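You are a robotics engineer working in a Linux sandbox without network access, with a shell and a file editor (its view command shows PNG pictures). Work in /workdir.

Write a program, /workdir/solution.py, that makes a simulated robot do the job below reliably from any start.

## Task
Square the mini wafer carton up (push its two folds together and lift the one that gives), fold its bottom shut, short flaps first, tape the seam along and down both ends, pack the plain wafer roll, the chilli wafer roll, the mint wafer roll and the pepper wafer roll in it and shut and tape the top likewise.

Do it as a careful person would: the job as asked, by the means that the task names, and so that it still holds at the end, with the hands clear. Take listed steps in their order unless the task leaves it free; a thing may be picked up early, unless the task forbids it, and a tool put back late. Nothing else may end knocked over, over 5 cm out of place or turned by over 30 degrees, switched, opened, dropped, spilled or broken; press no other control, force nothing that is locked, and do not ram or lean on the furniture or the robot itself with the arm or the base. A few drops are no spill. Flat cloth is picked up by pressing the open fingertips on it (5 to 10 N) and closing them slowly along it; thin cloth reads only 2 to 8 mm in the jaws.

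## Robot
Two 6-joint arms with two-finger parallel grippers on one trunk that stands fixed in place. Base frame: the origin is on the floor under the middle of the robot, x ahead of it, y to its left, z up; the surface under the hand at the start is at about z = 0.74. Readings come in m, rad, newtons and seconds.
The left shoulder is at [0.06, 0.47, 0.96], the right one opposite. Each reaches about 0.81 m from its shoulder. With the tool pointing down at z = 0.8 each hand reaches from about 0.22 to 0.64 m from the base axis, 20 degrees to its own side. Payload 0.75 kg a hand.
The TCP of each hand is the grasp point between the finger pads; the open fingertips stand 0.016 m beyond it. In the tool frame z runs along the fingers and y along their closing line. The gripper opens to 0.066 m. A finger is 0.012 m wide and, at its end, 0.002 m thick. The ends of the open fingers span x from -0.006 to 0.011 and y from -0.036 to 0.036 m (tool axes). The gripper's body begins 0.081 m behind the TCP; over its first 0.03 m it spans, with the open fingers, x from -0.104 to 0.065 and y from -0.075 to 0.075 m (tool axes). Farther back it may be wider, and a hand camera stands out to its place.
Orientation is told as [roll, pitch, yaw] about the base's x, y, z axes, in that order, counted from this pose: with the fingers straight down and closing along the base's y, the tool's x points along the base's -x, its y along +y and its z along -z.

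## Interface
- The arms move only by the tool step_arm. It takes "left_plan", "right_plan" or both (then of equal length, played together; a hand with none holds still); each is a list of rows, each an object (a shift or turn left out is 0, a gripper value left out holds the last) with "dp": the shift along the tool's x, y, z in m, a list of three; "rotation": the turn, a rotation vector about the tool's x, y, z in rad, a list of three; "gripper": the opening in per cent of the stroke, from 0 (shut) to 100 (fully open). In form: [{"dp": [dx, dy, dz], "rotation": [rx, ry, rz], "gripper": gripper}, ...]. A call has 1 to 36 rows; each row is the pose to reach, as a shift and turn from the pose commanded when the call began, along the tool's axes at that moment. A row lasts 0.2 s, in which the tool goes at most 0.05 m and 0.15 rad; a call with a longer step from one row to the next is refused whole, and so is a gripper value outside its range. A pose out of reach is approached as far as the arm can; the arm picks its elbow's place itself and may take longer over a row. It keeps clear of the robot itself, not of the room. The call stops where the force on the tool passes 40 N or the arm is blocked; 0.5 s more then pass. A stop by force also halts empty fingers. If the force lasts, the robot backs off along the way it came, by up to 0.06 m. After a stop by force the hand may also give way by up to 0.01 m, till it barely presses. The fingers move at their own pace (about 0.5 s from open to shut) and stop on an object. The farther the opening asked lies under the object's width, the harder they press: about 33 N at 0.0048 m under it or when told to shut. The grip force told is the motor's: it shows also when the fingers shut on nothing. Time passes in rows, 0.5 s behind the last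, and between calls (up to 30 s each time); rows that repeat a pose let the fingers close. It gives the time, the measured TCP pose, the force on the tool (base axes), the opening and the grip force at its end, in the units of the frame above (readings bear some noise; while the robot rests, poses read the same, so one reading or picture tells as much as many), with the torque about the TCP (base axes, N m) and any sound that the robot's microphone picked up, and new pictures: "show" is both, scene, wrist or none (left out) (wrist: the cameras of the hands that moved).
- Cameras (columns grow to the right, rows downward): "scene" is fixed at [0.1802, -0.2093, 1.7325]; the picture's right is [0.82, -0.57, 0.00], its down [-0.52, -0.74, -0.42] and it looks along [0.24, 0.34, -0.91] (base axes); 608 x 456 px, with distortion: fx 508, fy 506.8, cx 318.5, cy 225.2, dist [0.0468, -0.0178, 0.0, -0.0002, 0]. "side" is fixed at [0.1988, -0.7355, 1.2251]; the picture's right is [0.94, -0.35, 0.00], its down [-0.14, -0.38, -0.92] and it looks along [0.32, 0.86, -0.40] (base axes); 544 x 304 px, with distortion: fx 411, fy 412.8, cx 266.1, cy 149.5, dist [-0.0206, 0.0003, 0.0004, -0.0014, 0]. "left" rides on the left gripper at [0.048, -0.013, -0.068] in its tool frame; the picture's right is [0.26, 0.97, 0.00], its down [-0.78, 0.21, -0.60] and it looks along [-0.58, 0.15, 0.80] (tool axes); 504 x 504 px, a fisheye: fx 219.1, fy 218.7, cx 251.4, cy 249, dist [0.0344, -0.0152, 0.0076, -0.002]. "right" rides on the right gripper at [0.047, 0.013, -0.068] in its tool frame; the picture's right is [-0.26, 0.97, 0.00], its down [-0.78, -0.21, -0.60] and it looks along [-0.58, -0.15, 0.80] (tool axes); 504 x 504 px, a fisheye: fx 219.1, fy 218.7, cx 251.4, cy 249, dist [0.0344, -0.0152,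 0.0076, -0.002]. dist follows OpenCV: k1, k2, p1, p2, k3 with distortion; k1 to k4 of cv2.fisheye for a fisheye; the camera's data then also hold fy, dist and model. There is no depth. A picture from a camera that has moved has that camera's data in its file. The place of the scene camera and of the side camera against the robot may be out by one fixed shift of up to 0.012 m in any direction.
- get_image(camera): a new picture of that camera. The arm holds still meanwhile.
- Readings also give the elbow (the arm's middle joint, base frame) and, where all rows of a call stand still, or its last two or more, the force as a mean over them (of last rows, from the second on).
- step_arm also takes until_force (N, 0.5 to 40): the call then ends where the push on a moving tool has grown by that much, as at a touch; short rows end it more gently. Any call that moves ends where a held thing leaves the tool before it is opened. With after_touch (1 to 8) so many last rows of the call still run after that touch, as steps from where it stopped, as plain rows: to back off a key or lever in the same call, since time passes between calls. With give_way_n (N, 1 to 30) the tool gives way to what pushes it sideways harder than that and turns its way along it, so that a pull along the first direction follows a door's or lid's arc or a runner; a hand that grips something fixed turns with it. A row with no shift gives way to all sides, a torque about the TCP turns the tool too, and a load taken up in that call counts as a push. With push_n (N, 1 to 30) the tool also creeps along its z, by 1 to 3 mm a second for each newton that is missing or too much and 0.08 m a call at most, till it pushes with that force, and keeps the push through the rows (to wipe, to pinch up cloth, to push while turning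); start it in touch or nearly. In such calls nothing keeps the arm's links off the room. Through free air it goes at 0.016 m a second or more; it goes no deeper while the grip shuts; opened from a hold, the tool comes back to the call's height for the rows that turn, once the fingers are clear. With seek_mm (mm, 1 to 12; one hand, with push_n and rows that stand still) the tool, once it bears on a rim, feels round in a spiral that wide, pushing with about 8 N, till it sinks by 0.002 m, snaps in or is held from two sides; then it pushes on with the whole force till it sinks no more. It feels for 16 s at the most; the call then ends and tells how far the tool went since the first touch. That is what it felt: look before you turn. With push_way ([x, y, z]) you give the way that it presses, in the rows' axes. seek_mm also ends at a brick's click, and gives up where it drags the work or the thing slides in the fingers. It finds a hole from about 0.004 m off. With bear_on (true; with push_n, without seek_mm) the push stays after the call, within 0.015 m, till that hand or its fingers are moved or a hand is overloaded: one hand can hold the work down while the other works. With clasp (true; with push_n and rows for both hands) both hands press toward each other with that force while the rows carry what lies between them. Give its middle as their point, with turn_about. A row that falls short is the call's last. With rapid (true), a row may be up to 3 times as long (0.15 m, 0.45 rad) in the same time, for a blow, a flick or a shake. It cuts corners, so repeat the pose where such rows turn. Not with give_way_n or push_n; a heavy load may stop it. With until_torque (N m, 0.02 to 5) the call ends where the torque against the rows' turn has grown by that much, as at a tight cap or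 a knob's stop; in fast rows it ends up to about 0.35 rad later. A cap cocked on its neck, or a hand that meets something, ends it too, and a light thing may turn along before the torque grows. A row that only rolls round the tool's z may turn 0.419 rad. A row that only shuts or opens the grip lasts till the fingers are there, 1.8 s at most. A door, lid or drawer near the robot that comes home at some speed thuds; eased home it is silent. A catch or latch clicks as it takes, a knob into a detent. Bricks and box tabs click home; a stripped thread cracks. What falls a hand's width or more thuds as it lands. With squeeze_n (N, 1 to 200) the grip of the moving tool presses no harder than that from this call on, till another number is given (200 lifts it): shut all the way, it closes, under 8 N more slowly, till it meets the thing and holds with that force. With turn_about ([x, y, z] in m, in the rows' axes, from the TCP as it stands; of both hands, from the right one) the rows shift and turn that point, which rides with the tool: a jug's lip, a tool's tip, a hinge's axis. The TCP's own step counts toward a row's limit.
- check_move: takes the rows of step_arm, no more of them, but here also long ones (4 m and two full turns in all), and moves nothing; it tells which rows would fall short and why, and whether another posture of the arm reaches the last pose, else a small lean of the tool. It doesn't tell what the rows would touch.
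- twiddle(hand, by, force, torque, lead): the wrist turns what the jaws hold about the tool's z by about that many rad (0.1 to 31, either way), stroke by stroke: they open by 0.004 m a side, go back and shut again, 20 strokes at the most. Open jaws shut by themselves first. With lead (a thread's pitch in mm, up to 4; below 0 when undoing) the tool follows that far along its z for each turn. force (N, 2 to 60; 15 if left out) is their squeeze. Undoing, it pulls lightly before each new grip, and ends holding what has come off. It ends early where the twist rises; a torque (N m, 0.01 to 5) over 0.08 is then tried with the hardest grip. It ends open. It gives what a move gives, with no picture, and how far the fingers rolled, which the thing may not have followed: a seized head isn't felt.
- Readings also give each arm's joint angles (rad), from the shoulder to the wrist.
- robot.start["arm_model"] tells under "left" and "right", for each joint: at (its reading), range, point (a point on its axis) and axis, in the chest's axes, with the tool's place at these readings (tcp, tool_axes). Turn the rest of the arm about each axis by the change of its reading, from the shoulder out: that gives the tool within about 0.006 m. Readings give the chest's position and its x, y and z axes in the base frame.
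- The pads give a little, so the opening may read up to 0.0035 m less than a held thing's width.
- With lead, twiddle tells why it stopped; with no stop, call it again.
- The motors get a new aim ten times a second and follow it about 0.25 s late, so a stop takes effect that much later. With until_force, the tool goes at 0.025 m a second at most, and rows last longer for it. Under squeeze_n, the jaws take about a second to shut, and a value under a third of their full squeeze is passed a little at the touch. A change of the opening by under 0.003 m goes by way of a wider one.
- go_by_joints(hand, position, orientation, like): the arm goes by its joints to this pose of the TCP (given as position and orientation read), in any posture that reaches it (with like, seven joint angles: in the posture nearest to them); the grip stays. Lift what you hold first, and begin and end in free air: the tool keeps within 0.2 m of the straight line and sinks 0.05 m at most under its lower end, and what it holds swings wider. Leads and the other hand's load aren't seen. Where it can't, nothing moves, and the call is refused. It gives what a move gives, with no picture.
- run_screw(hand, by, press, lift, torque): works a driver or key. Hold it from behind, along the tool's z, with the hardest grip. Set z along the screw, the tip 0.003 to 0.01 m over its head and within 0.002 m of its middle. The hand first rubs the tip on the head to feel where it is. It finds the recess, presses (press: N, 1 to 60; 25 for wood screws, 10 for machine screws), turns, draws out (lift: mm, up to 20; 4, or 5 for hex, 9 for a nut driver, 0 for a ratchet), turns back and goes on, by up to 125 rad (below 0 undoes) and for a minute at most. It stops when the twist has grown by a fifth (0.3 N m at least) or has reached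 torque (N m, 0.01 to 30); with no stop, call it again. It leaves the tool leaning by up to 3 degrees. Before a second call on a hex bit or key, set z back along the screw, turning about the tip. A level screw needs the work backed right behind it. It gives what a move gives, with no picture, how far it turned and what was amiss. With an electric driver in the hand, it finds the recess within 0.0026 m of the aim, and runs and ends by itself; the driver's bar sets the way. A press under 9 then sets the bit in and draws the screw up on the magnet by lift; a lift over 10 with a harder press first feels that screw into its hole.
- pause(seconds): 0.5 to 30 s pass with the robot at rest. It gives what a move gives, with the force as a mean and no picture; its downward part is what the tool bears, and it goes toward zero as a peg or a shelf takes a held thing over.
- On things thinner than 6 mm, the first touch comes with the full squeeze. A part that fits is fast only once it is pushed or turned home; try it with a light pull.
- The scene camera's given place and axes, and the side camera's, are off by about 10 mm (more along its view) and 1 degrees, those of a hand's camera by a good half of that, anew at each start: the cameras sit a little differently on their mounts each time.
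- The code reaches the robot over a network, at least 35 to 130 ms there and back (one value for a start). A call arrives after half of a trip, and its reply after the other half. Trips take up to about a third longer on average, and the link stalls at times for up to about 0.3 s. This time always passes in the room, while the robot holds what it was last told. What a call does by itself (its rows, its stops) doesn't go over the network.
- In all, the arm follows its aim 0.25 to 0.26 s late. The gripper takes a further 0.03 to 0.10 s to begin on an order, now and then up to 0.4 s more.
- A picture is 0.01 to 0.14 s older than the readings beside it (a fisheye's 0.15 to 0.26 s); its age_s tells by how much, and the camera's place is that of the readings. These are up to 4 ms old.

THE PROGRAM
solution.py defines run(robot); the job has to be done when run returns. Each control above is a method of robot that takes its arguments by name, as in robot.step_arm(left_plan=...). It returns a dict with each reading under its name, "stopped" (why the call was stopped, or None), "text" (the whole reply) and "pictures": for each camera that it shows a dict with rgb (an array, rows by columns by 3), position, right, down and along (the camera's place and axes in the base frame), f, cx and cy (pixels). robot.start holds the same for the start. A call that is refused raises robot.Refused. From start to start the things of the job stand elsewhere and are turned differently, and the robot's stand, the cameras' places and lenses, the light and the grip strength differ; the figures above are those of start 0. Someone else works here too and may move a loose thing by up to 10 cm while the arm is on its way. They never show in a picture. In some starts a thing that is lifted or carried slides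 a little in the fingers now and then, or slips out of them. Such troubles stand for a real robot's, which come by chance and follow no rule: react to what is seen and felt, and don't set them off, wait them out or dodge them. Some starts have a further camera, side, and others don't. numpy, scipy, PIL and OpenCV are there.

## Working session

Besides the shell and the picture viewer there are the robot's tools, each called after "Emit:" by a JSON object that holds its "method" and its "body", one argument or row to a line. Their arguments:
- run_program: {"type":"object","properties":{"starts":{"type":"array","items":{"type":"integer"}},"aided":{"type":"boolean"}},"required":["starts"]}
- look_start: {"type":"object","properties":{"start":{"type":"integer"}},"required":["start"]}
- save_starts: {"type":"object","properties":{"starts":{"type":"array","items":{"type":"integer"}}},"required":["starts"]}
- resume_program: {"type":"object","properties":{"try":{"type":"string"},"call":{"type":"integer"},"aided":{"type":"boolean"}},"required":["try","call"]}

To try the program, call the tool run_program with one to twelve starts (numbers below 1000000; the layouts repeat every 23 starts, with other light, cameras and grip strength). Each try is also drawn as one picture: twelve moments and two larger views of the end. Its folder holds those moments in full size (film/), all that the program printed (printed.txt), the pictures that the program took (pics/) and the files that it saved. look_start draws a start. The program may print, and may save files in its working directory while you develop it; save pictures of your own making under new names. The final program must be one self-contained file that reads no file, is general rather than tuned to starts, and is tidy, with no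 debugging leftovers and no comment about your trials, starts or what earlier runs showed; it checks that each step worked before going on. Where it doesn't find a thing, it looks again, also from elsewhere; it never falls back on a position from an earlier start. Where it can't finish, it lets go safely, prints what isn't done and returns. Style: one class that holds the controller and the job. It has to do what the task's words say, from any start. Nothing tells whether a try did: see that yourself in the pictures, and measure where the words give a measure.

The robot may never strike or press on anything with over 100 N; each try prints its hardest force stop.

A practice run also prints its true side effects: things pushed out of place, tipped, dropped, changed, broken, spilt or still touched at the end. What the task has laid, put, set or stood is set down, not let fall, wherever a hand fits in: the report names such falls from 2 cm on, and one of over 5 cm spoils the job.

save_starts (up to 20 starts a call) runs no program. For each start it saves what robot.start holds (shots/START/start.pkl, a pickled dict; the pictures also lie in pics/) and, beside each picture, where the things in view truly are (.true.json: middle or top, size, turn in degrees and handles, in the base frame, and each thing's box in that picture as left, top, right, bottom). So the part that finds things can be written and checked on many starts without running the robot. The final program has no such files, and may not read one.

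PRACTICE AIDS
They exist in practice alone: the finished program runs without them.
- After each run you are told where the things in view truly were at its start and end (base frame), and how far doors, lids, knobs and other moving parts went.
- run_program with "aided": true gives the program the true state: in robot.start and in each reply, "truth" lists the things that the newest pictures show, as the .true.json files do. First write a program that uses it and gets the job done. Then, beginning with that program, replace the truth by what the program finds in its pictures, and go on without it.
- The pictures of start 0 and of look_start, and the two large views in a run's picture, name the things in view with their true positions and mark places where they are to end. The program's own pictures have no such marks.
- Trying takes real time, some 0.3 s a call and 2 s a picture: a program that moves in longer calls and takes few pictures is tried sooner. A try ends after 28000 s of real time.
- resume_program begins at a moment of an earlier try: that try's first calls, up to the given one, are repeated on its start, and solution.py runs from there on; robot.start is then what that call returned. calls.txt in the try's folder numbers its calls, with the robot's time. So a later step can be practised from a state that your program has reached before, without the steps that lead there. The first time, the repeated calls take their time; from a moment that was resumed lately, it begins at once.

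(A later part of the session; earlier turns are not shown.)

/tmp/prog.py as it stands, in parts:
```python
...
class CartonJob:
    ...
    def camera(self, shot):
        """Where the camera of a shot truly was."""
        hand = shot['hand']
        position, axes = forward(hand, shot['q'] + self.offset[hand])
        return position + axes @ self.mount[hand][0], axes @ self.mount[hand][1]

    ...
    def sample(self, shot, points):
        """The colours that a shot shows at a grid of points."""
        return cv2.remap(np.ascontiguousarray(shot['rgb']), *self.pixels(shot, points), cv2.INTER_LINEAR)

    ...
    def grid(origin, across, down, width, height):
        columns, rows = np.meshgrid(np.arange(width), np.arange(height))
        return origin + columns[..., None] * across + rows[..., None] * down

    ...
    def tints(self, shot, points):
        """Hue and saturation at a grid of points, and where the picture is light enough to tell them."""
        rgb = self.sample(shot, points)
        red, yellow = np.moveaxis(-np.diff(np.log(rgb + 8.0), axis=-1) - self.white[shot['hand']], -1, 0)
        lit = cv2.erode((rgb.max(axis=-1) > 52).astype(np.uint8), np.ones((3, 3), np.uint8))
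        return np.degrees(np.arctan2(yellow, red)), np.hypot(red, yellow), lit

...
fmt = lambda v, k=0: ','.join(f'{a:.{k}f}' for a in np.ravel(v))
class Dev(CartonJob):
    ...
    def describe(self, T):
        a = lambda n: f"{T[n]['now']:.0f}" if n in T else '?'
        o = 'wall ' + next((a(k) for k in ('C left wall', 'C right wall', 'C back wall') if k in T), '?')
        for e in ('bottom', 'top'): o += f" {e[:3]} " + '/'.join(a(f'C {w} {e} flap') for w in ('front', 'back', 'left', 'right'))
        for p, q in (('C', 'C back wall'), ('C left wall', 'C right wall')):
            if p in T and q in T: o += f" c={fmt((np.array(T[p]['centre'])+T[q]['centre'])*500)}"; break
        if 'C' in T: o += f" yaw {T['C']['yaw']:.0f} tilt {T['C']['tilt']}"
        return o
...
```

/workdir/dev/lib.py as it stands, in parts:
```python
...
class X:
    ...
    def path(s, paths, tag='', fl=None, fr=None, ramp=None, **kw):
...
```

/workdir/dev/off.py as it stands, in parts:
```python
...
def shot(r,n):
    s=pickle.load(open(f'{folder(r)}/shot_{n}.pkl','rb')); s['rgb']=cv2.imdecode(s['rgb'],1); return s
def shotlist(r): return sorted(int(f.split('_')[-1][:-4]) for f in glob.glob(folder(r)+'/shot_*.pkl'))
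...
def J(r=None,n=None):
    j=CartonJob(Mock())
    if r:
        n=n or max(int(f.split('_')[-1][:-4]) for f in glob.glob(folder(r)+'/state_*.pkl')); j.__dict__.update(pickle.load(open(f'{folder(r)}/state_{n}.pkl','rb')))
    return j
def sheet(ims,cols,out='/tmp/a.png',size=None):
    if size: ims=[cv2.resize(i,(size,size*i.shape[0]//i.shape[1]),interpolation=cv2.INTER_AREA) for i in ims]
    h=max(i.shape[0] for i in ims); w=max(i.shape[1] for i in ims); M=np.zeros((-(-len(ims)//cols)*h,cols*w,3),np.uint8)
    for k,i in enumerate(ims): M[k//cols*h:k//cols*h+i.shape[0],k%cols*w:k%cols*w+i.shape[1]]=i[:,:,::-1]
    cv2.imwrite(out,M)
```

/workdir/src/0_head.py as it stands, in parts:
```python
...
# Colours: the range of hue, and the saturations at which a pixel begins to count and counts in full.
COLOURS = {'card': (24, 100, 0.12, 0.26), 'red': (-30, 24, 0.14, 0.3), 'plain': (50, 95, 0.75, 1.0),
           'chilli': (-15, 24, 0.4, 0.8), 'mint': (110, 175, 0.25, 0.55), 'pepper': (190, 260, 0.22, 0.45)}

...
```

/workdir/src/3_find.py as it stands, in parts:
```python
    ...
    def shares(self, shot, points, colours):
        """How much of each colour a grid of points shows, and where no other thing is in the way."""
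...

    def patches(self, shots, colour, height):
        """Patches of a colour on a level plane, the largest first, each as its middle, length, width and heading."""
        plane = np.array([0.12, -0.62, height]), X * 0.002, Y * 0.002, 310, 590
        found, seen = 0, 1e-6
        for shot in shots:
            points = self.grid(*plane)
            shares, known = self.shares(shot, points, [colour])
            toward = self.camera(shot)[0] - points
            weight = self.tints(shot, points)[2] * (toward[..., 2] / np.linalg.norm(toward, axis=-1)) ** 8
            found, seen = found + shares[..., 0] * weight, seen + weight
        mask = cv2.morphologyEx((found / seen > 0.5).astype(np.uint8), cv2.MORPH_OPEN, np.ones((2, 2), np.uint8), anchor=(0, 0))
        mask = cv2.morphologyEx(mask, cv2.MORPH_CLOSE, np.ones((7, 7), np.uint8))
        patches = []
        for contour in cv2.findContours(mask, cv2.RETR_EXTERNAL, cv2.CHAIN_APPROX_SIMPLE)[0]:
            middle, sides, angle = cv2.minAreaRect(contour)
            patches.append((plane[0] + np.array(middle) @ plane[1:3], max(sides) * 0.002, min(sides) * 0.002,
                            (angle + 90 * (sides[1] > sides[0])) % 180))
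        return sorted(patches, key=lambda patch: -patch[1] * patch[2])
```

```bash
cd /workdir && cat > /tmp/a.py <<'E'
import sys,time; sys.path.insert(0,'dev')
from off import *
ims=[];ims2=[];ims3=[]
for st in (0,1,3,4,5,6):
    r=f'064_start{st}'; j=J(r,35); s=shot(r,44); T={}
    for n in shotlist(r): T.update(shot(r,n)['T'])
    c=np.array(T['plain wafer roll']['centre'])
    best=min([shot(r,n) for n in shotlist(r)],key=lambda s:np.linalg.norm(j.camera(s)[0]-c)+9*(j.sample(s,c[None,None]).max()<60))
    g=j.grid(c+X*.06+Y*.07,-Y/1700,-X/1700,240,200)
    ims.append(j.sample(best,g)); h,sat,lit=j.tints(best,g)
    ims2.append(cv2.applyColorMap(np.clip(sat*128,0,255).astype(np.uint8),cv2.COLORMAP_TURBO)[:,:,::-1]); ims3.append(cv2.applyColorMap(np.clip(h*2,0,255).astype(np.uint8),cv2.COLORMAP_TURBO)[:,:,::-1])
    k=(sat>0.7); print(np.percentile(h[k],[5,25,50,75,95]),np.percentile(sat[k],[25,50,75,95]))
sheet(ims+ims2+ims3,6)
E
python /tmp/a.py
```

```text
[ 7.0008 59.7551 63.1235 65.1699 67.8426] [0.9308 1.111  1.2398 1.4076]
[55.9837 61.423  63.8561 65.4583 67.3673] [0.9378 1.0635 1.1725 1.2702]
[ 7.0262 60.7816 64.2457 66.7055 71.2925] [0.951  1.097  1.2112 1.5574]
[ 7.9847 54.1821 59.1163 61.4184 63.8036] [0.9038 0.9875 1.0615 1.4999]
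[55.0603 61.2156 64.0621 65.9462 68.7756] [0.9479 1.1092 1.2469 1.3936]
[59.538  63.3479 67.0272 71.2776 76.5148] [0.9343 1.1172 1.414  1.8844]
```

View /tmp/a.png

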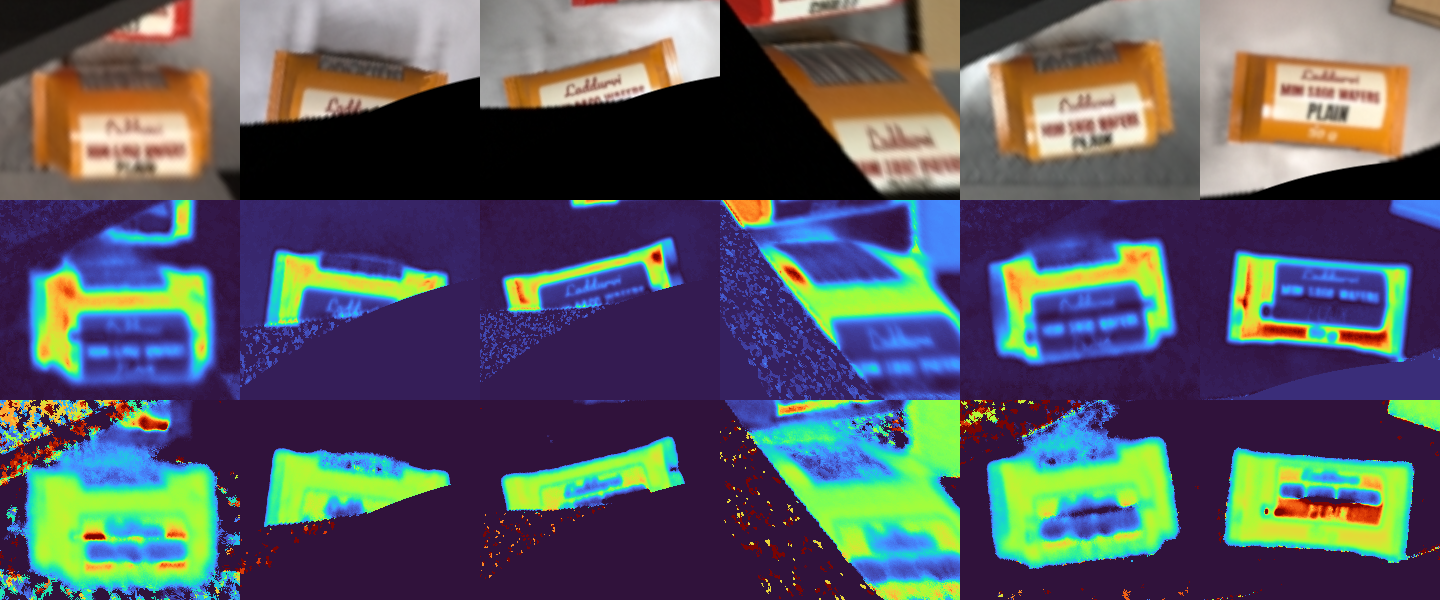

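```bash
cd /workdir && python - <<'E'
p='/workdir/src/3_find.py'; s=open(p).read()
s=s[:s.index('    def patches(')]+'''    def patch(self, shots, colour, size, near, radius):
        """The middle and heading of the patch of a colour that best fits `size` on the level of `near`, or None."""
        count = int(radius * 1000)
        points = self.grid(near - (X + Y) * radius, X * 0.002, Y * 0.002, count, count)
        found, seen = 0, 1e-6
        for shot in shots:
            toward = self.camera(shot)[0] - points
            weight = self.tints(shot, points)[2] * (toward[..., 2] / np.linalg.norm(toward, axis=-1)) ** 8
            found, seen = found + self.shares(shot, points, [colour])[0][..., 0] * weight, seen + weight
        mask = cv2.medianBlur((found / seen > 0.5).astype(np.uint8), 3)
        pieces = cv2.findContours(mask, cv2.RETR_EXTERNAL, cv2.CHAIN_APPROX_SIMPLE)[0]
        pieces = sorted((piece for piece in pieces if cv2.contourArea(piece) > 20), key=cv2.contourArea, reverse=True)
        best, least = None, 0.03
        for group in pieces[:6]:
            for piece in pieces:
                joined = np.vstack([group, piece])
                if (np.sort(cv2.minAreaRect(joined)[1])[::-1] * 0.002 < np.array(size) + 0.015).all():
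                    group = joined
            middle, sides, angle = cv2.minAreaRect(group)
            misfit = np.linalg.norm(np.sort(sides)[::-1] * 0.002 - size)
            if misfit < least:
                least = misfit
                best = points[0, 0] + np.append(middle, 0) * 0.002, (angle + 90 * (sides[1] > sides[0])) % 180
        return best
'''
open(p,'w').write(s)
p='/workdir/src/0_head.py'; s=open(p).read()
s=s.replace("""'plain': (50, 95, 0.75, 1.0),
           'chilli': (-15, 24, 0.4, 0.8),""","""'label': (26, 48, 0.45, 0.6),
           'plain': (50, 95, 0.55, 0.8), 'chilli': (-15, 24, 0.5, 0.9),
          """)
open(p,'w').write(s)
E
cat > /tmp/a.py <<'E'
import sys,time; sys.path.insert(0,'dev')
from off import *
import glob
for r in sorted(glob.glob('runs/064*')):
    r=r[5:]; j=J(r,35); S=[shot(r,n) for n in shotlist(r)]; T={}
    for s in S: T.update(s['T'])
    cal=S[:14]; t=time.time()
    p=j.patch(cal,'label',(0.235,0.07),np.array([0.42,0,0.752]),0.33)
    print(r,'label',fmt((p[0]-T['C back wall']['centre'])*1000),'%.0f'%(p[1]-T['C']['yaw']-180),end=' ')
    G=T['red tape gun']; h=np.array(G['handles'][0])
    a=j.patch(cal,'red',(0.074,0.074),np.array([0.42,-0.36,0.795]),0.3); b=j.patch(cal,'red',(0.132,0.04),np.array([0.42,-0.36,0.77]),0.3)
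    print('hub',fmt((a[0]-h)*1000),'handle',fmt((b[0]-h)*1000),'%.0f'%b[1],'%.1f'%(time.time()-t))
    for shots in (cal,S[16:17],S[18:19]):
      o=''
      for n in ('plain','chilli','mint','pepper'):
        R=T[n+' wafer roll']; p=j.patch(shots,n,(0.102,0.052),np.array([0.42,0.3,0.765]),0.3)
        o+=f" | {fmt((p[0]-R['centre'])[:2]*1000)} {p[1]-R['yaw']-180:.0f}" if p else ' | -'
      print('  ',o)
E
python /tmp/a.py
```

```text
064_start0 label -6,2,1 -0 hub 117,49,26 handle 0,-1,1 15 1.0
    | -7,0 0 | -7,0 2 | -7,2 0 | -3,-2 0
    | - | -3,1 3 | -7,2 0 | -7,2 1
    | - | 2,1 3 | -6,1 1 | -4,0 1
064_start1 label -4,1,1 0 hub 118,48,26 handle 1,1,1 10 0.9
    | -9,2 8 | -3,2 1 | -2,4 1 | -1,0 1
    | 9,0 8 | -2,2 -0 | -2,3 0 | -1,1 0
    | - | -3,0 1 | -2,1 1 | -0,-0 0
064_start3 label 1,-2,1 -0 hub 123,46,26 handle 7,1,1 10 0.9
    | 1,0 -0 | 1,-0 -0 | 2,-1 -0 | 5,-2 -0
    | 11,4 -3 | -0,1 -0 | 1,0 -0 | 2,-1 -1
    | - | 1,0 -0 | 3,-1 0 | 4,-2 -1
064_start4 label -1,1,1 -0 hub 122,49,26 handle 5,4,1 11 0.9
    | -0,1 -0 | -2,1 0 | -1,1 -0 | 2,0 -3
    | 12,-1 1 | -1,1 0 | -1,2 -1 | 0,1 1
    | - | -0,1 0 | 1,1 -0 | 2,-0 1
064_start5 label 1,-2,1 0 hub 123,44,26 handle 2,-5,1 15 0.9
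    | 3,0 -0 | 4,-1 -1 | 4,-2 -1 | 8,-2 0
    | - | 3,-2 -1 | 4,-3 -0 | 4,-3 0
    | - | 4,-3 -1 | 4,-4 -0 | 4,-5 -1
064_start6 label 1,-1,1 -0 hub 125,49,26 handle 6,-4,1 10 0.9
    | 1,0 -0 | 0,-1 0 | 0,-1 -1 | 4,-2 -2
    | -1,1 -0 | -2,2 -0 | 0,0 -1 | 1,-0 1
    | -1,0 -0 | -1,0 -1 | 2,0 -1 | 6,-4 -2
```

```bash
cd /workdir && for n in 019 020 022 024 032 038; do echo "--- $n"; sed -n '/^def run/,/^BLOB/p' runs/${n}_start15/solution.py | grep -v ^BLOB; cut -c1-230 runs/${n}_start15/printed.txt | head -24; done
```

```text
--- 019
def run(robot):
    x = X(robot)
    xc=0.365; gl,gr=0.003,0.017
    L=lambda y,z=0.74: poke(xc,y,-24,gl,z); Rr=lambda y,z=0.74: poke(xc,y,25,gr,z)
    x.joints('left',*L(0.175,0.85)); x.joints('right',*Rr(-0.255,0.85))
    x.go(left=L(0.172,0.76), right=Rr(-0.252,0.76), gl=gl/0.066*100, gr=gr/0.066*100, hold=1)
    x.go(left=L(0.172,0.737), right=Rr(-0.252,0.737), v=0.006, hold=2, tag='down')
    x.go(left=L(0.150,0.739), right=Rr(-0.230,0.739), v=0.005, hold=2, tag='in')
    x.truth(cams=('side',)); x.pic('right','left')
    for F in (10,18,25):
        x.go(left=(None,None),right=(None,None),fl=[0,-F,0],fr=[0,F,0],rows=4,hold=3,tag=f'F{F}'); x.truth(cams=('side',))
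    for k in range(2):
        x.by(right=[0,0.002,0.012], v=0.004, hold=2, tag='lift'); T=x.truth(cams=('side',))
#4 down |l 364,181,758 e=-1,-0,5 eR=-0,0,-1 F=-8,10,15 g=3.7/1 |r 365,-266,760 e=0,2,4 eR=0,-0,0 F=-6,-1,11 g=16.8/0
#5 in |l 368,165,758 e=3,5,3 eR=-0,-0,0 F=-7,16,16 g=2.8/0 |r 368,-250,759 e=3,-3,1 eR=-0,-0,-1 F=-5,-7,6 g=16.4/0
#6  walls r/b/l ?/178/2 bottom f/b/l/r 0/0/0/? top f/b/l/r 0/0/0/? | C [0.365, 0.033, 0.742] yaw -90.0 tilt 0
#9 F10 |l 369,163,758 e=4,4,3 eR=-0,-0,0 F=-5,23,10 g=0.4/0 |r 370,-248,759 e=5,-2,1 eR=-0,-1,-1 F=-4,-17,5 g=14.1/0
#10  walls r/b/l 2/178/2 bottom f/b/l/r 0/?/0/-0 top f/b/l/r 0/?/0/-0 | C [0.365, 0.033, 0.742] yaw -90.0 tilt 0
#11 F18 |l 369,162,758 e=4,3,3 eR=0,0,1 F=-5,29,8 g=0.0/0 |r 370,-248,759 e=5,-2,1 eR=-0,-1,-0 F=-3,-27,6 g=12.3/0
#12  walls r/b/l 2/178/2 bottom f/b/l/r 0/?/0/-0 top f/b/l/r 0/?/0/-0 | C [0.366, 0.033, 0.742] yaw -90.0 tilt 0
#13 F25 STOP=stopped in row 6 (left hand): the force on the tool passed its limit at 40 N (the readings |l 370,162,758 e=5,3,3 eR=0,-0,0 F=-4,38,9 g=0.0/0 |r 373,-251,760 e=8,-4,2 eR=-0,-1,-1 F=-4,-34,5 g=16.4/0
#14  walls r/b/l 2.3/177.7/2.3 bottom f/b/l/r 0/?/0/-0 top f/b/l/r 0/?/0/-0 | C [0.367, 0.032, 0.742] yaw -89.0 tilt 0
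#15 lift |r 374,-249,775 e=2,0,4 eR=0,-0,-0 F=-1,-6,-3 g=16.2/0
#16  walls r/b/l 2.3/177.7/2.3 bottom f/b/l/r 0/?/0/-0 top f/b/l/r 0/?/0/-0 | C [0.368, 0.033, 0.747] yaw -89.0 tilt 2
#17 lift |r 378,-247,788 e=5,-0,5 eR=0,-1,0 F=1,-6,-3 g=16.0/0
#18  walls r/b/l 2.3/177.7/2.3 bottom f/b/l/r 0/?/0/-0 top f/b/l/r 0/?/0/-0 | C [0.369, 0.034, 0.751] yaw -89.0 tilt 4
--- 020
def run(robot):
    x = X(robot); resume(x,BLOB)
    for k in range(3):
        x.by(right=[0,0.001,0.010], v=0.004, hold=2, tag='lift'); T=x.truth(cams=('side',))

#13 lift |r 369,-248,767 e=4,-2,-1 eR=-0,-0,-0 F=0,-27,-2 g=12.0/0
#14  walls r/b/l ?/174.9/5.1 bottom f/b/l/r 0/0/0/? top f/b/l/r 0/0/0/? | C [0.365, 0.032, 0.742] yaw -90.0 tilt 0
#15 lift |r 370,-247,778 e=5,-3,0 eR=0,-0,-0 F=-1,-26,-0 g=12.2/0
#16  walls r/b/l ?/170.6/9.5 bottom f/b/l/r 0/0/0/? top f/b/l/r 0/0/0/? | C [0.366, 0.032, 0.742] yaw -90.0 tilt 0
#17 lift |r 371,-245,791 e=6,-1,3 eR=0,-0,-1 F=-1,-24,1 g=13.0/0
#18  walls r/b/l ?/165.1/14.9 bottom f/b/l/r 0/0/0/-0 top f/b/l/r 0/0/0/? | C [0.366, 0.031, 0.742] yaw -90.0 tilt 0
--- 022
def run(robot):
    x = X(robot); resume(x,BLOB)
    xc=0.365
    def P(th,yo): return np.array([xc,yo-0.24-0.145*cd(th),0.7436+0.145*sd(th)])
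    def Rr(th,yo,t=25): p=P(th,yo); return tipto(p-tool(t)[:,1]*0.009,tool(t))
    def dirn(th): return unit([0,0.24+0.145*cd(th),-0.145*sd(th)])
    yo=0.151
    x.go(left=poke(xc,yo,-24,0.0,0.741),right=[Rr(t,yo) for t in (20,30,40,50)],v=0.015,fl=[0,-10,-1],fr=dirn(50)*10,gl=0,tag='50')
    yo=0.06; xc=0.465
    x.go(left=[poke(xc-0.04,0.08,-24,0.0,0.741),poke(xc,yo,-42,0.0,0.741)],right=[Rr(50,0.08),Rr(50,yo)],v=0.015,w=0.07,tag='shift')
    x.go(right=[Rr(t,yo) for t in (60,70,80,86)],v=0.015,fl=[0,-10,-1],fr=dirn(88)*11,tag='88')
    x.go(right=(None,None),fr=[0,8,-22],rows=3,tag='press')
    x.go(left=[poke(xc,yo+0.03,-42,0,0.76),poke(xc,yo+0.13,-42,0,0.85)],fl=[0,0,0],ramp=1,tag='away')
    x.go(right=[Rr(t,yo) for t in (95,105,115,125,132)],v=0.015,fr=[0,2,-12],hold=1,tag='135')
    x.go(right=[Rr(t,yo) for t in (125,115,105,95,80)],v=0.02,fr=[0,0,0],ramp=1,tag='85')
    x.by(right=[0,-0.06,0.06],tag='off'); T=x.truth(cams=('side','scene'))
    B=np.array(T['C back wall']['centre']); yaw=T['C']['yaw']+90; f=np.array([cd(yaw),sd(yaw),0]); l=np.cross(Z,f)
    RP=frame(f*cd(8)-Z*sd(8),x=-l); G=B-f*0.072
    x.go(right=(G-f*0.09+Z*0.1-l*0.1,None),gr=70)
    x.swing(right=(G-f*0.08+Z*0.012,RP),tag='pre'); x.pic('right')
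    x.go(right=(G,RP),v=0.02,tag='in'); x.go(gr=0,hold=2,tag='pinch'); x.truth(cams=('side',))
    x.by(right=[0,0,0.07],tag='up')
    W=np.array([0.38,-0.03,0.74])
    RS=frame(-Z,x=-EY)
    x.go(right=(W+[0.074,0,0.072+0.081+0.03+0.06],Ry(math.radians(-12))@RS),tag='turn'); x.truth(cams=('side',))

#19 50 |l 365,154,759 e=0,-6,2 eR=-0,-0,-0 F=1,8,-2 g=0.1/17 |r 366,-192,874 e=1,5,9 eR=1,-1,-0 F=0,-6,3 g=16.8/0
#20 shift STOP=stopped in row 12 (left hand): the force on the tool passed its limit at 40 N (the reading |l 428,81,760 e=-37,9,6 eR=15,-0,-1 F=2,-0,0 g=0.1/0 |r 463,-267,874 e=-2,21,8 eR=1,-0,0 F=-1,-2,0 g=16.8/0
#21 88 |r 470,-216,898 e=5,-11,-1 eR=-1,-1,-1 F=-2,-20,0 g=13.9/0
#22 press |r 466,-216,893 e=1,-11,-6 eR=-2,1,0 F=-4,-18,16 g=15.4/0
#23 away |l 467,200,871 e=2,-2,8 eR=-1,-1,-0 F=5,-2,-3 g=0.1/0
#24 135 |r 461,-98,857 e=-4,-0,-5 eR=-1,0,0 F=-3,-6,7 g=17.3/0
#25 85 |r 466,-216,904 e=1,4,7 eR=1,-1,0 F=4,1,-2 g=17.3/0
#26 off |r 463,-276,964 e=-2,4,7 eR=0,-1,0 F=1,0,-2 g=17.3/0
#28  walls r/b/l 74.6/105.4/74.6 bottom f/b/l/r ?/0/0/-0 top f/b/l/r ?/0/0/-0 | C [0.45, -0.047, 0.742] yaw -86.0 tilt 0
#30 pre |r 303,-93,901 e=1,3,4 eR=0,-0,-0 F=1,0,2 g=46.6/0
#32 in |r 383,-85,892 e=2,5,7 eR=1,-1,-0 F=-2,-3,2 g=46.6/0
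#33 pinch |r 383,-84,892 e=2,6,7 eR=1,-1,0 F=-1,-3,2 g=2.6/22
#34  walls r/b/l 74.5/105.5/74.5 bottom f/b/l/r 0.2/-2/0/-0 top f/b/l/r 1.8/0/0/-0 | C [0.444, -0.048, 0.746] yaw -86.0 tilt 3
#35 up |r 383,-87,958 e=1,3,3 eR=0,-0,-0 F=-1,-0,-4 g=2.4/22
#36 turn |r 453,-28,990 e=-1,2,7 eR=1,-2,0 F=-4,-4,-2 g=2.4/22
#37  walls r/b/l 75/105/75 bottom f/b/l/r 0.2/-0.7/0/-0 top f/b/l/r ?/0/0/-0 | C [0.326, 0.002, 0.894] yaw -87.0 tilt 77
--- 024
def run(robot):
    x = X(robot); resume(x,BLOB)
    RS=frame(-Z,x=-EY)
    x.joints('right',[0.44,-0.07,0.96],RS); x.joints('left',[0.38,0.2,1.0],tool(-50))
    x.go(right=([0.44,-0.07,0.922],RS),v=0.015,hold=1,tag='set'); x.go(gr=60,hold=1); x.by(right=[0,0,0.08]); T=x.truth()
    C,yaw=boxpose(T); print(C,yaw)
    def tip(s,al,r=0.05,off=0.006): 
        d=np.array([0,-s*sd(al),cd(al)]); n=np.array([0,s*cd(al),sd(al)])
        return tipto(np.array([C[0],C[1]+s*0.12,0.889])+d*r+n*off,tool(-s*50))
    x.swing(right=([0.38,-0.22,1.02],tool(50)),gr=0)
    x.go(left=tip(1,-25),right=tip(-1,-25),gl=0,tag='pre')
    for a0,a1 in ((0,45),(45,90),(90,115)):
        A=np.linspace(a0,a1,4)
        x.go(left=[tip(1,a) for a in A],right=[tip(-1,a) for a in A],v=0.015,hold=2,tag=f'{a1}'); x.truth(cams=('side',))
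    x.pic('scene')
    x.by(left=[0,0.05,0.12],right=[0,-0.05,0.12],tag='off'); x.truth()

#40 set |r 440,-71,919 e=-0,-1,-3 eR=-0,0,0 F=6,6,4 g=2.6/22
#44  walls r/b/l 74.8/105.2/74.8 bottom f/b/l/r 0.2/-1.3/0/-0 top f/b/l/r ?/0/0/-0 | C [0.294, -0.041, 0.854] yaw -88.0 tilt 90
[ 0.367 -0.057  0.854] -88.0
#46 pre |l 368,103,943 e=1,1,1 eR=0,-0,-0 F=-2,3,-1 g=0.1/0 |r 367,-217,941 e=-0,-1,-1 eR=-0,-0,0 F=1,-1,2 g=0.1/17
#47 45 |l 371,48,940 e=4,4,1 eR=0,-0,0 F=-3,8,3 g=0.1/0 |r 369,-162,939 e=2,-4,0 eR=-1,-0,-0 F=-3,-7,2 g=0.1/17
#48  walls r/b/l 84.7/95.3/84.7 bottom f/b/l/r -1/-1.5/39.6/43.3 top f/b/l/r 1/?/0/-0 | C [0.296, -0.059, 0.854] yaw -89.0 tilt 90
#49 90 |l 370,25,911 e=3,-1,6 eR=-0,-0,0 F=-1,5,6 g=0.1/0 |r 368,-141,908 e=1,-2,3 eR=0,-1,-0 F=1,-1,4 g=0.1/18
#50  walls r/b/l 87.3/92.7/87.3 bottom f/b/l/r -1.5/-1.5/87.6/81.7 top f/b/l/r ?/0.4/0/-0 | C [0.295, -0.066, 0.854] yaw -89.0 tilt 90
#51 115 |l 369,25,895 e=2,-2,11 eR=-1,-0,0 F=-0,1,10 g=0.1/0 |r 368,-140,887 e=1,1,4 eR=0,0,-0 F=1,0,4 g=0.1/17
#52  walls r/b/l 87.3/92.7/87.3 bottom f/b/l/r -1.5/-1.5/107/101.2 top f/b/l/r ?/0.3/0/-0 | C [0.294, -0.066, 0.854] yaw -89.0 tilt 90
#54 off |l 366,78,1002 e=-1,0,-2 eR=0,0,0 F=-0,0,-3 g=0.1/0 |r 368,-191,1002 e=1,0,-2 eR=-0,0,-0 F=0,-0,-2 g=0.1/18
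#56  walls r/b/l 87/93/87 bottom f/b/l/r -1.4/-1.4/56.4/52.2 top f/b/l/r 1.5/?/0/-0 | C [0.291, -0.055, 0.854] yaw -89.0 tilt 90
--- 032
def run(robot):
    x = X(robot); resume(x,BLOB)
    C,a=np.array([0.366,-0.063,0.889]),91
    def f(h,k):
        if h=='left': return rimpose(C+[0.01,0.008,0.005],a,1,54,0,0,0,k[3],0.115,k[5])+(0,)
        return rimpose(C,a,-1,54,*k)+(k[2]/0.066*100,)
    k0=[8,12,0.066,-0.04,0.053,0.07]; k1=[8,12,0.066,-0.005,0.053,0.03]; k2=[8,12,0.066,0,0.053,0]; k3=[25,25,0.062,0,0.053,0]; k4=[37,34,0.045,0,0.053,0]; k5=[39,35,0.03,0,0.053,0]
    x.by(left=[0,0.05,0.03],right=[0,-0.05,0.03])
    for h in HANDS: x.joints(h,*f(h,k0)[:2])
    gpath(x,f,[k0,k1,k2],n=4)
    gpath(x,f,[k2,k2],fl=[0,0,-10],fr=[0,0,-10],tag='short'); x.truth(cams=('side',))
    gpath(x,f,[k2,k3,k4,k5],n=4,hands=['right'],tag='k5'); x.truth()
    robot.pause(seconds=5); x.n+=1
    gpath(x,f,[k5,k4,k3,k2],n=3,hands=['right'],tag='back'); x.truth(cams=('side',))
    gpath(x,f,[k2,k1,k0],n=3,fr=[0,0,0],ramp=2,hands=['right'],tag='off'); x.truth(cams=('side',))
    e=az(a); w=az(a-90); R=frame(e*sd(30)-Z*cd(30),x=-w)
    def on(sg,b,R,s,r=0.052,off=0.006): return tipto(C+e*s+sg*w*(0.074-r*sd(b)+off*cd(b))+Z*(0.004+r*cd(b)+off*sd(b)),R)
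    x.joints('right',*on(1,20,R,-0.03,0.09,0.03)); x.go(right=on(1,20,R,-0.03),gr=0,hold=1)
    x.go(right=[on(1,b,R,-0.03) for b in (35,50)],v=0.01,hold=1,tag='A50'); x.truth(cams=('side',))
    x.go(right=[on(1,b,R,-0.03) for b in (70,95)],v=0.01,fr=[0,0,-12],hold=1,tag='A90'); x.truth()
    gpath(x,f,[k2,k1,k0],n=3,fl=[0,0,0],ramp=2,hands=['left'],tag='off'); x.truth(cams=('side',))

#62 short |l 344,42,897 e=-1,-2,4 eR=-1,0,0 F=1,-0,20 g=0.2/1 |r 430,-156,904 e=1,-0,3 eR=1,1,-1 F=3,-1,19 g=63.7/0
#63  walls r/b/l 87.3/92.7/87.4 bottom f/b/l/r -1.4/-1.4/107.2/98.2 top f/b/l/r 1.2/?/0/-0 | C [0.292, -0.061, 0.854] yaw -89.0 tilt 90
#64 k5 |r 396,-155,908 e=1,-1,1 eR=0,0,-1 F=4,4,14 g=28.4/2
#66  walls r/b/l 87.3/92.7/87.3 bottom f/b/l/r -1.4/55.1/107.5/91.7 top f/b/l/r 2.3/?/0/-0 | C [0.291, -0.061, 0.854] yaw -89.0 tilt 90
#68 back |r 433,-157,904 e=4,-1,3 eR=0,1,-2 F=3,0,15 g=63.5/0
#69  walls r/b/l 87.4/92.6/87.4 bottom f/b/l/r -1.4/28.8/107.6/98.5 top f/b/l/r 3.6/?/0/-0 | C [0.289, -0.062, 0.854] yaw -89.0 tilt 90
#70 off |r 429,-196,969 e=-1,0,-2 eR=-0,0,0 F=-0,0,-2 g=65.7/0
#71  walls r/b/l 87.5/92.5/87.5 bottom f/b/l/r -1.4/28.5/107.7/88 top f/b/l/r 2.9/-1.4/0/? | C [0.289, -0.061, 0.854] yaw -89.0 tilt 90
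#74 A50 |r 410,-103,949 e=6,-2,4 eR=0,-1,-1 F=7,2,2 g=0.0/17
#75  walls r/b/l 92.7/87.3/92.7 bottom f/b/l/r -1.4/29.8/107.7/79.5 top f/b/l/r 3.2/-1.3/0/? | C [0.277, -0.061, 0.854] yaw -95.0 tilt 90
#76 A90 |r 396,-108,907 e=8,-8,-2 eR=0,0,-2 F=9,-1,20 g=0.0/17
#78  walls r/b/l 92.6/87.4/92.6 bottom f/b/l/r -1.4/28.2/107.8/79 top f/b/l/r 5/-1.4/0/? | C [0.249, -0.044, 0.854] yaw -109.0 tilt 90
#79 off |l 345,84,962 e=1,1,-1 eR=0,0,-0 F=2,-3,-2 g=0.1/0
#80  walls r/b/l 92.3/87.7/92.3 bottom f/b/l/r -1.4/26.1/87.9/78.8 top f/b/l/r ?/-6.6/0/-0 | C [0.243, -0.04, 0.854] yaw -109.0 tilt 90
--- 038
def run(robot):
    x = X(robot); resume(x,BLOB)
    C,a=np.array([0.365,-0.063,0.889]),91
    OFF={'left':np.array([0.01,0.008,0.004]),'right':np.array([-0.004,0,0])}
    e=az(a); w=az(a-90)
    def on(h,sg,b,r=0.052,off=0.004,th=45,s=0.0,tau=0):
        sd_=1 if h=='left' else -1
        R=rot(e*math.radians(sg*tau))@frame(-sd_*e*sd(th)-Z*cd(th),x=Z)
        return tipto(C+OFF[h]+e*s+sg*w*(0.076-r*sd(b)+off*cd(b))+Z*(0.004+r*cd(b)+off*sd(b)),R)
    x.by(left=[0,0.06,0.11],fl=[0,0,0],ramp=1)
    x.go(left=[on('left',-1,0,0.11,0.03,s=0.0),on('left',-1,0,0.055,0.03,s=0.0)],tag='preB'); 
    x.go(left=[on('left',-1,b,0.055,0.008,s=0.0) for b in (0,20,40)],v=0.01,hold=1,tag='B40'); x.truth(cams=('side',))
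    x.go(left=[on('left',-1,b,0.05,s=0.0) for b in (65,90)],v=0.01,fl=[0,0,-12],hold=1,tag='B90'); x.truth(cams=('side',))
    f=lambda h,k: rimpose(C,a,-1,54,*k)+(k[2]/0.066*100,)
    k0=[8,12,0.066,-0.04,0.053,0.07]; k1=[8,12,0.066,-0.005,0.053,0.03]; k2=[8,12,0.066,0,0.053,0]; k3=[25,25,0.062,0,0.053,0]; k4=[37,34,0.045,0,0.053,0]; k5=[39,35,0.03,0,0.053,0]
    gpath(x,f,[k5,k4,k3],n=3,hands=['right'],fr=[0,0,0])
    gpath(x,f,[k3,[25,25,0.062,-0.06,0.053,0.045]],n=4,hands=['right'],tag='off'); x.truth(cams=('side',))
    x.by(right=[0,0,0.08],gr=0)
    x.swing(right=on('right',1,20,0.10,0.02,s=-0.03))
    x.go(right=on('right',1,28,0.058,0.015,s=-0.03),tag='preA')
    x.go(right=[on('right',1,b,0.055,s=-0.03) for b in (35,50,70,90)],v=0.01,fr=[0,0,-8],hold=1,tag='A90'); x.truth()
    robot.pause(seconds=10); x.n+=1
    x.by(left=[0,0.0,0.09],right=[0,-0.0,0.09],fl=[0,0,0],fr=[0,0,0],ramp=1,tag='off'); x.truth()

#68 preB |l 267,-43,964 e=-2,3,1 eR=0,-0,-0 F=1,-1,2 g=0.0/0
#69 B40 |l 319,-48,959 e=-9,-4,3 eR=-0,0,-1 F=-8,6,3 g=0.0/0
#70  walls r/b/l 92.5/87.5/92.5 bottom f/b/l/r 26.8/59.2/88.9/91.1 top f/b/l/r 1.7/-0.4/?/-0 | C [0.302, -0.063, 0.855] yaw -95.0 tilt 90
#71 B90 |l 335,-49,922 e=-13,-5,10 eR=-1,0,-2 F=-8,0,22 g=0.0/0
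#72  walls r/b/l 92.5/87.5/92.5 bottom f/b/l/r 72/59.2/88.9/90.6 top f/b/l/r 1.4/-0/?/-0 | C [0.304, -0.062, 0.854] yaw -95.0 tilt 90
#74 off |r 413,-212,958 e=-2,-1,-2 eR=-0,0,0 F=4,1,-1 g=62.0/0
#75  walls r/b/l 92.1/87.9/92.1 bottom f/b/l/r 90.3/31.2/90/90 top f/b/l/r 0.6/0.8/0/? | C [0.305, -0.061, 0.854] yaw -95.0 tilt 90
#78 preA |r 424,-104,963 e=0,-1,1 eR=-0,-0,1 F=1,-0,2 g=0.0/17
#79 A90 |r 384,-107,906 e=1,-3,-3 eR=-1,-0,-0 F=3,-3,9 g=0.0/17
#81  walls r/b/l 92/88/92 bottom f/b/l/r 90.3/90.3/90/90 top f/b/l/r 0.2/1.1/?/-0 | C [0.305, -0.061, 0.854] yaw -95.0 tilt 90
#83 off |l 348,-42,1001 e=-1,2,-2 eR=0,-0,-0 F=-0,-0,-1 g=0.0/0 |r 381,-103,997 e=-1,1,-1 eR=-0,-0,0 F=-0,0,-3 g=0.0/17
#85  walls r/b/l 89.9/90.1/89.9 bottom f/b/l/r 52.2/52.2/87/87 top f/b/l/r -0.2/1.8/?/-0 | C [0.313, -0.056, 0.854] yaw -96.0 tilt 90
```

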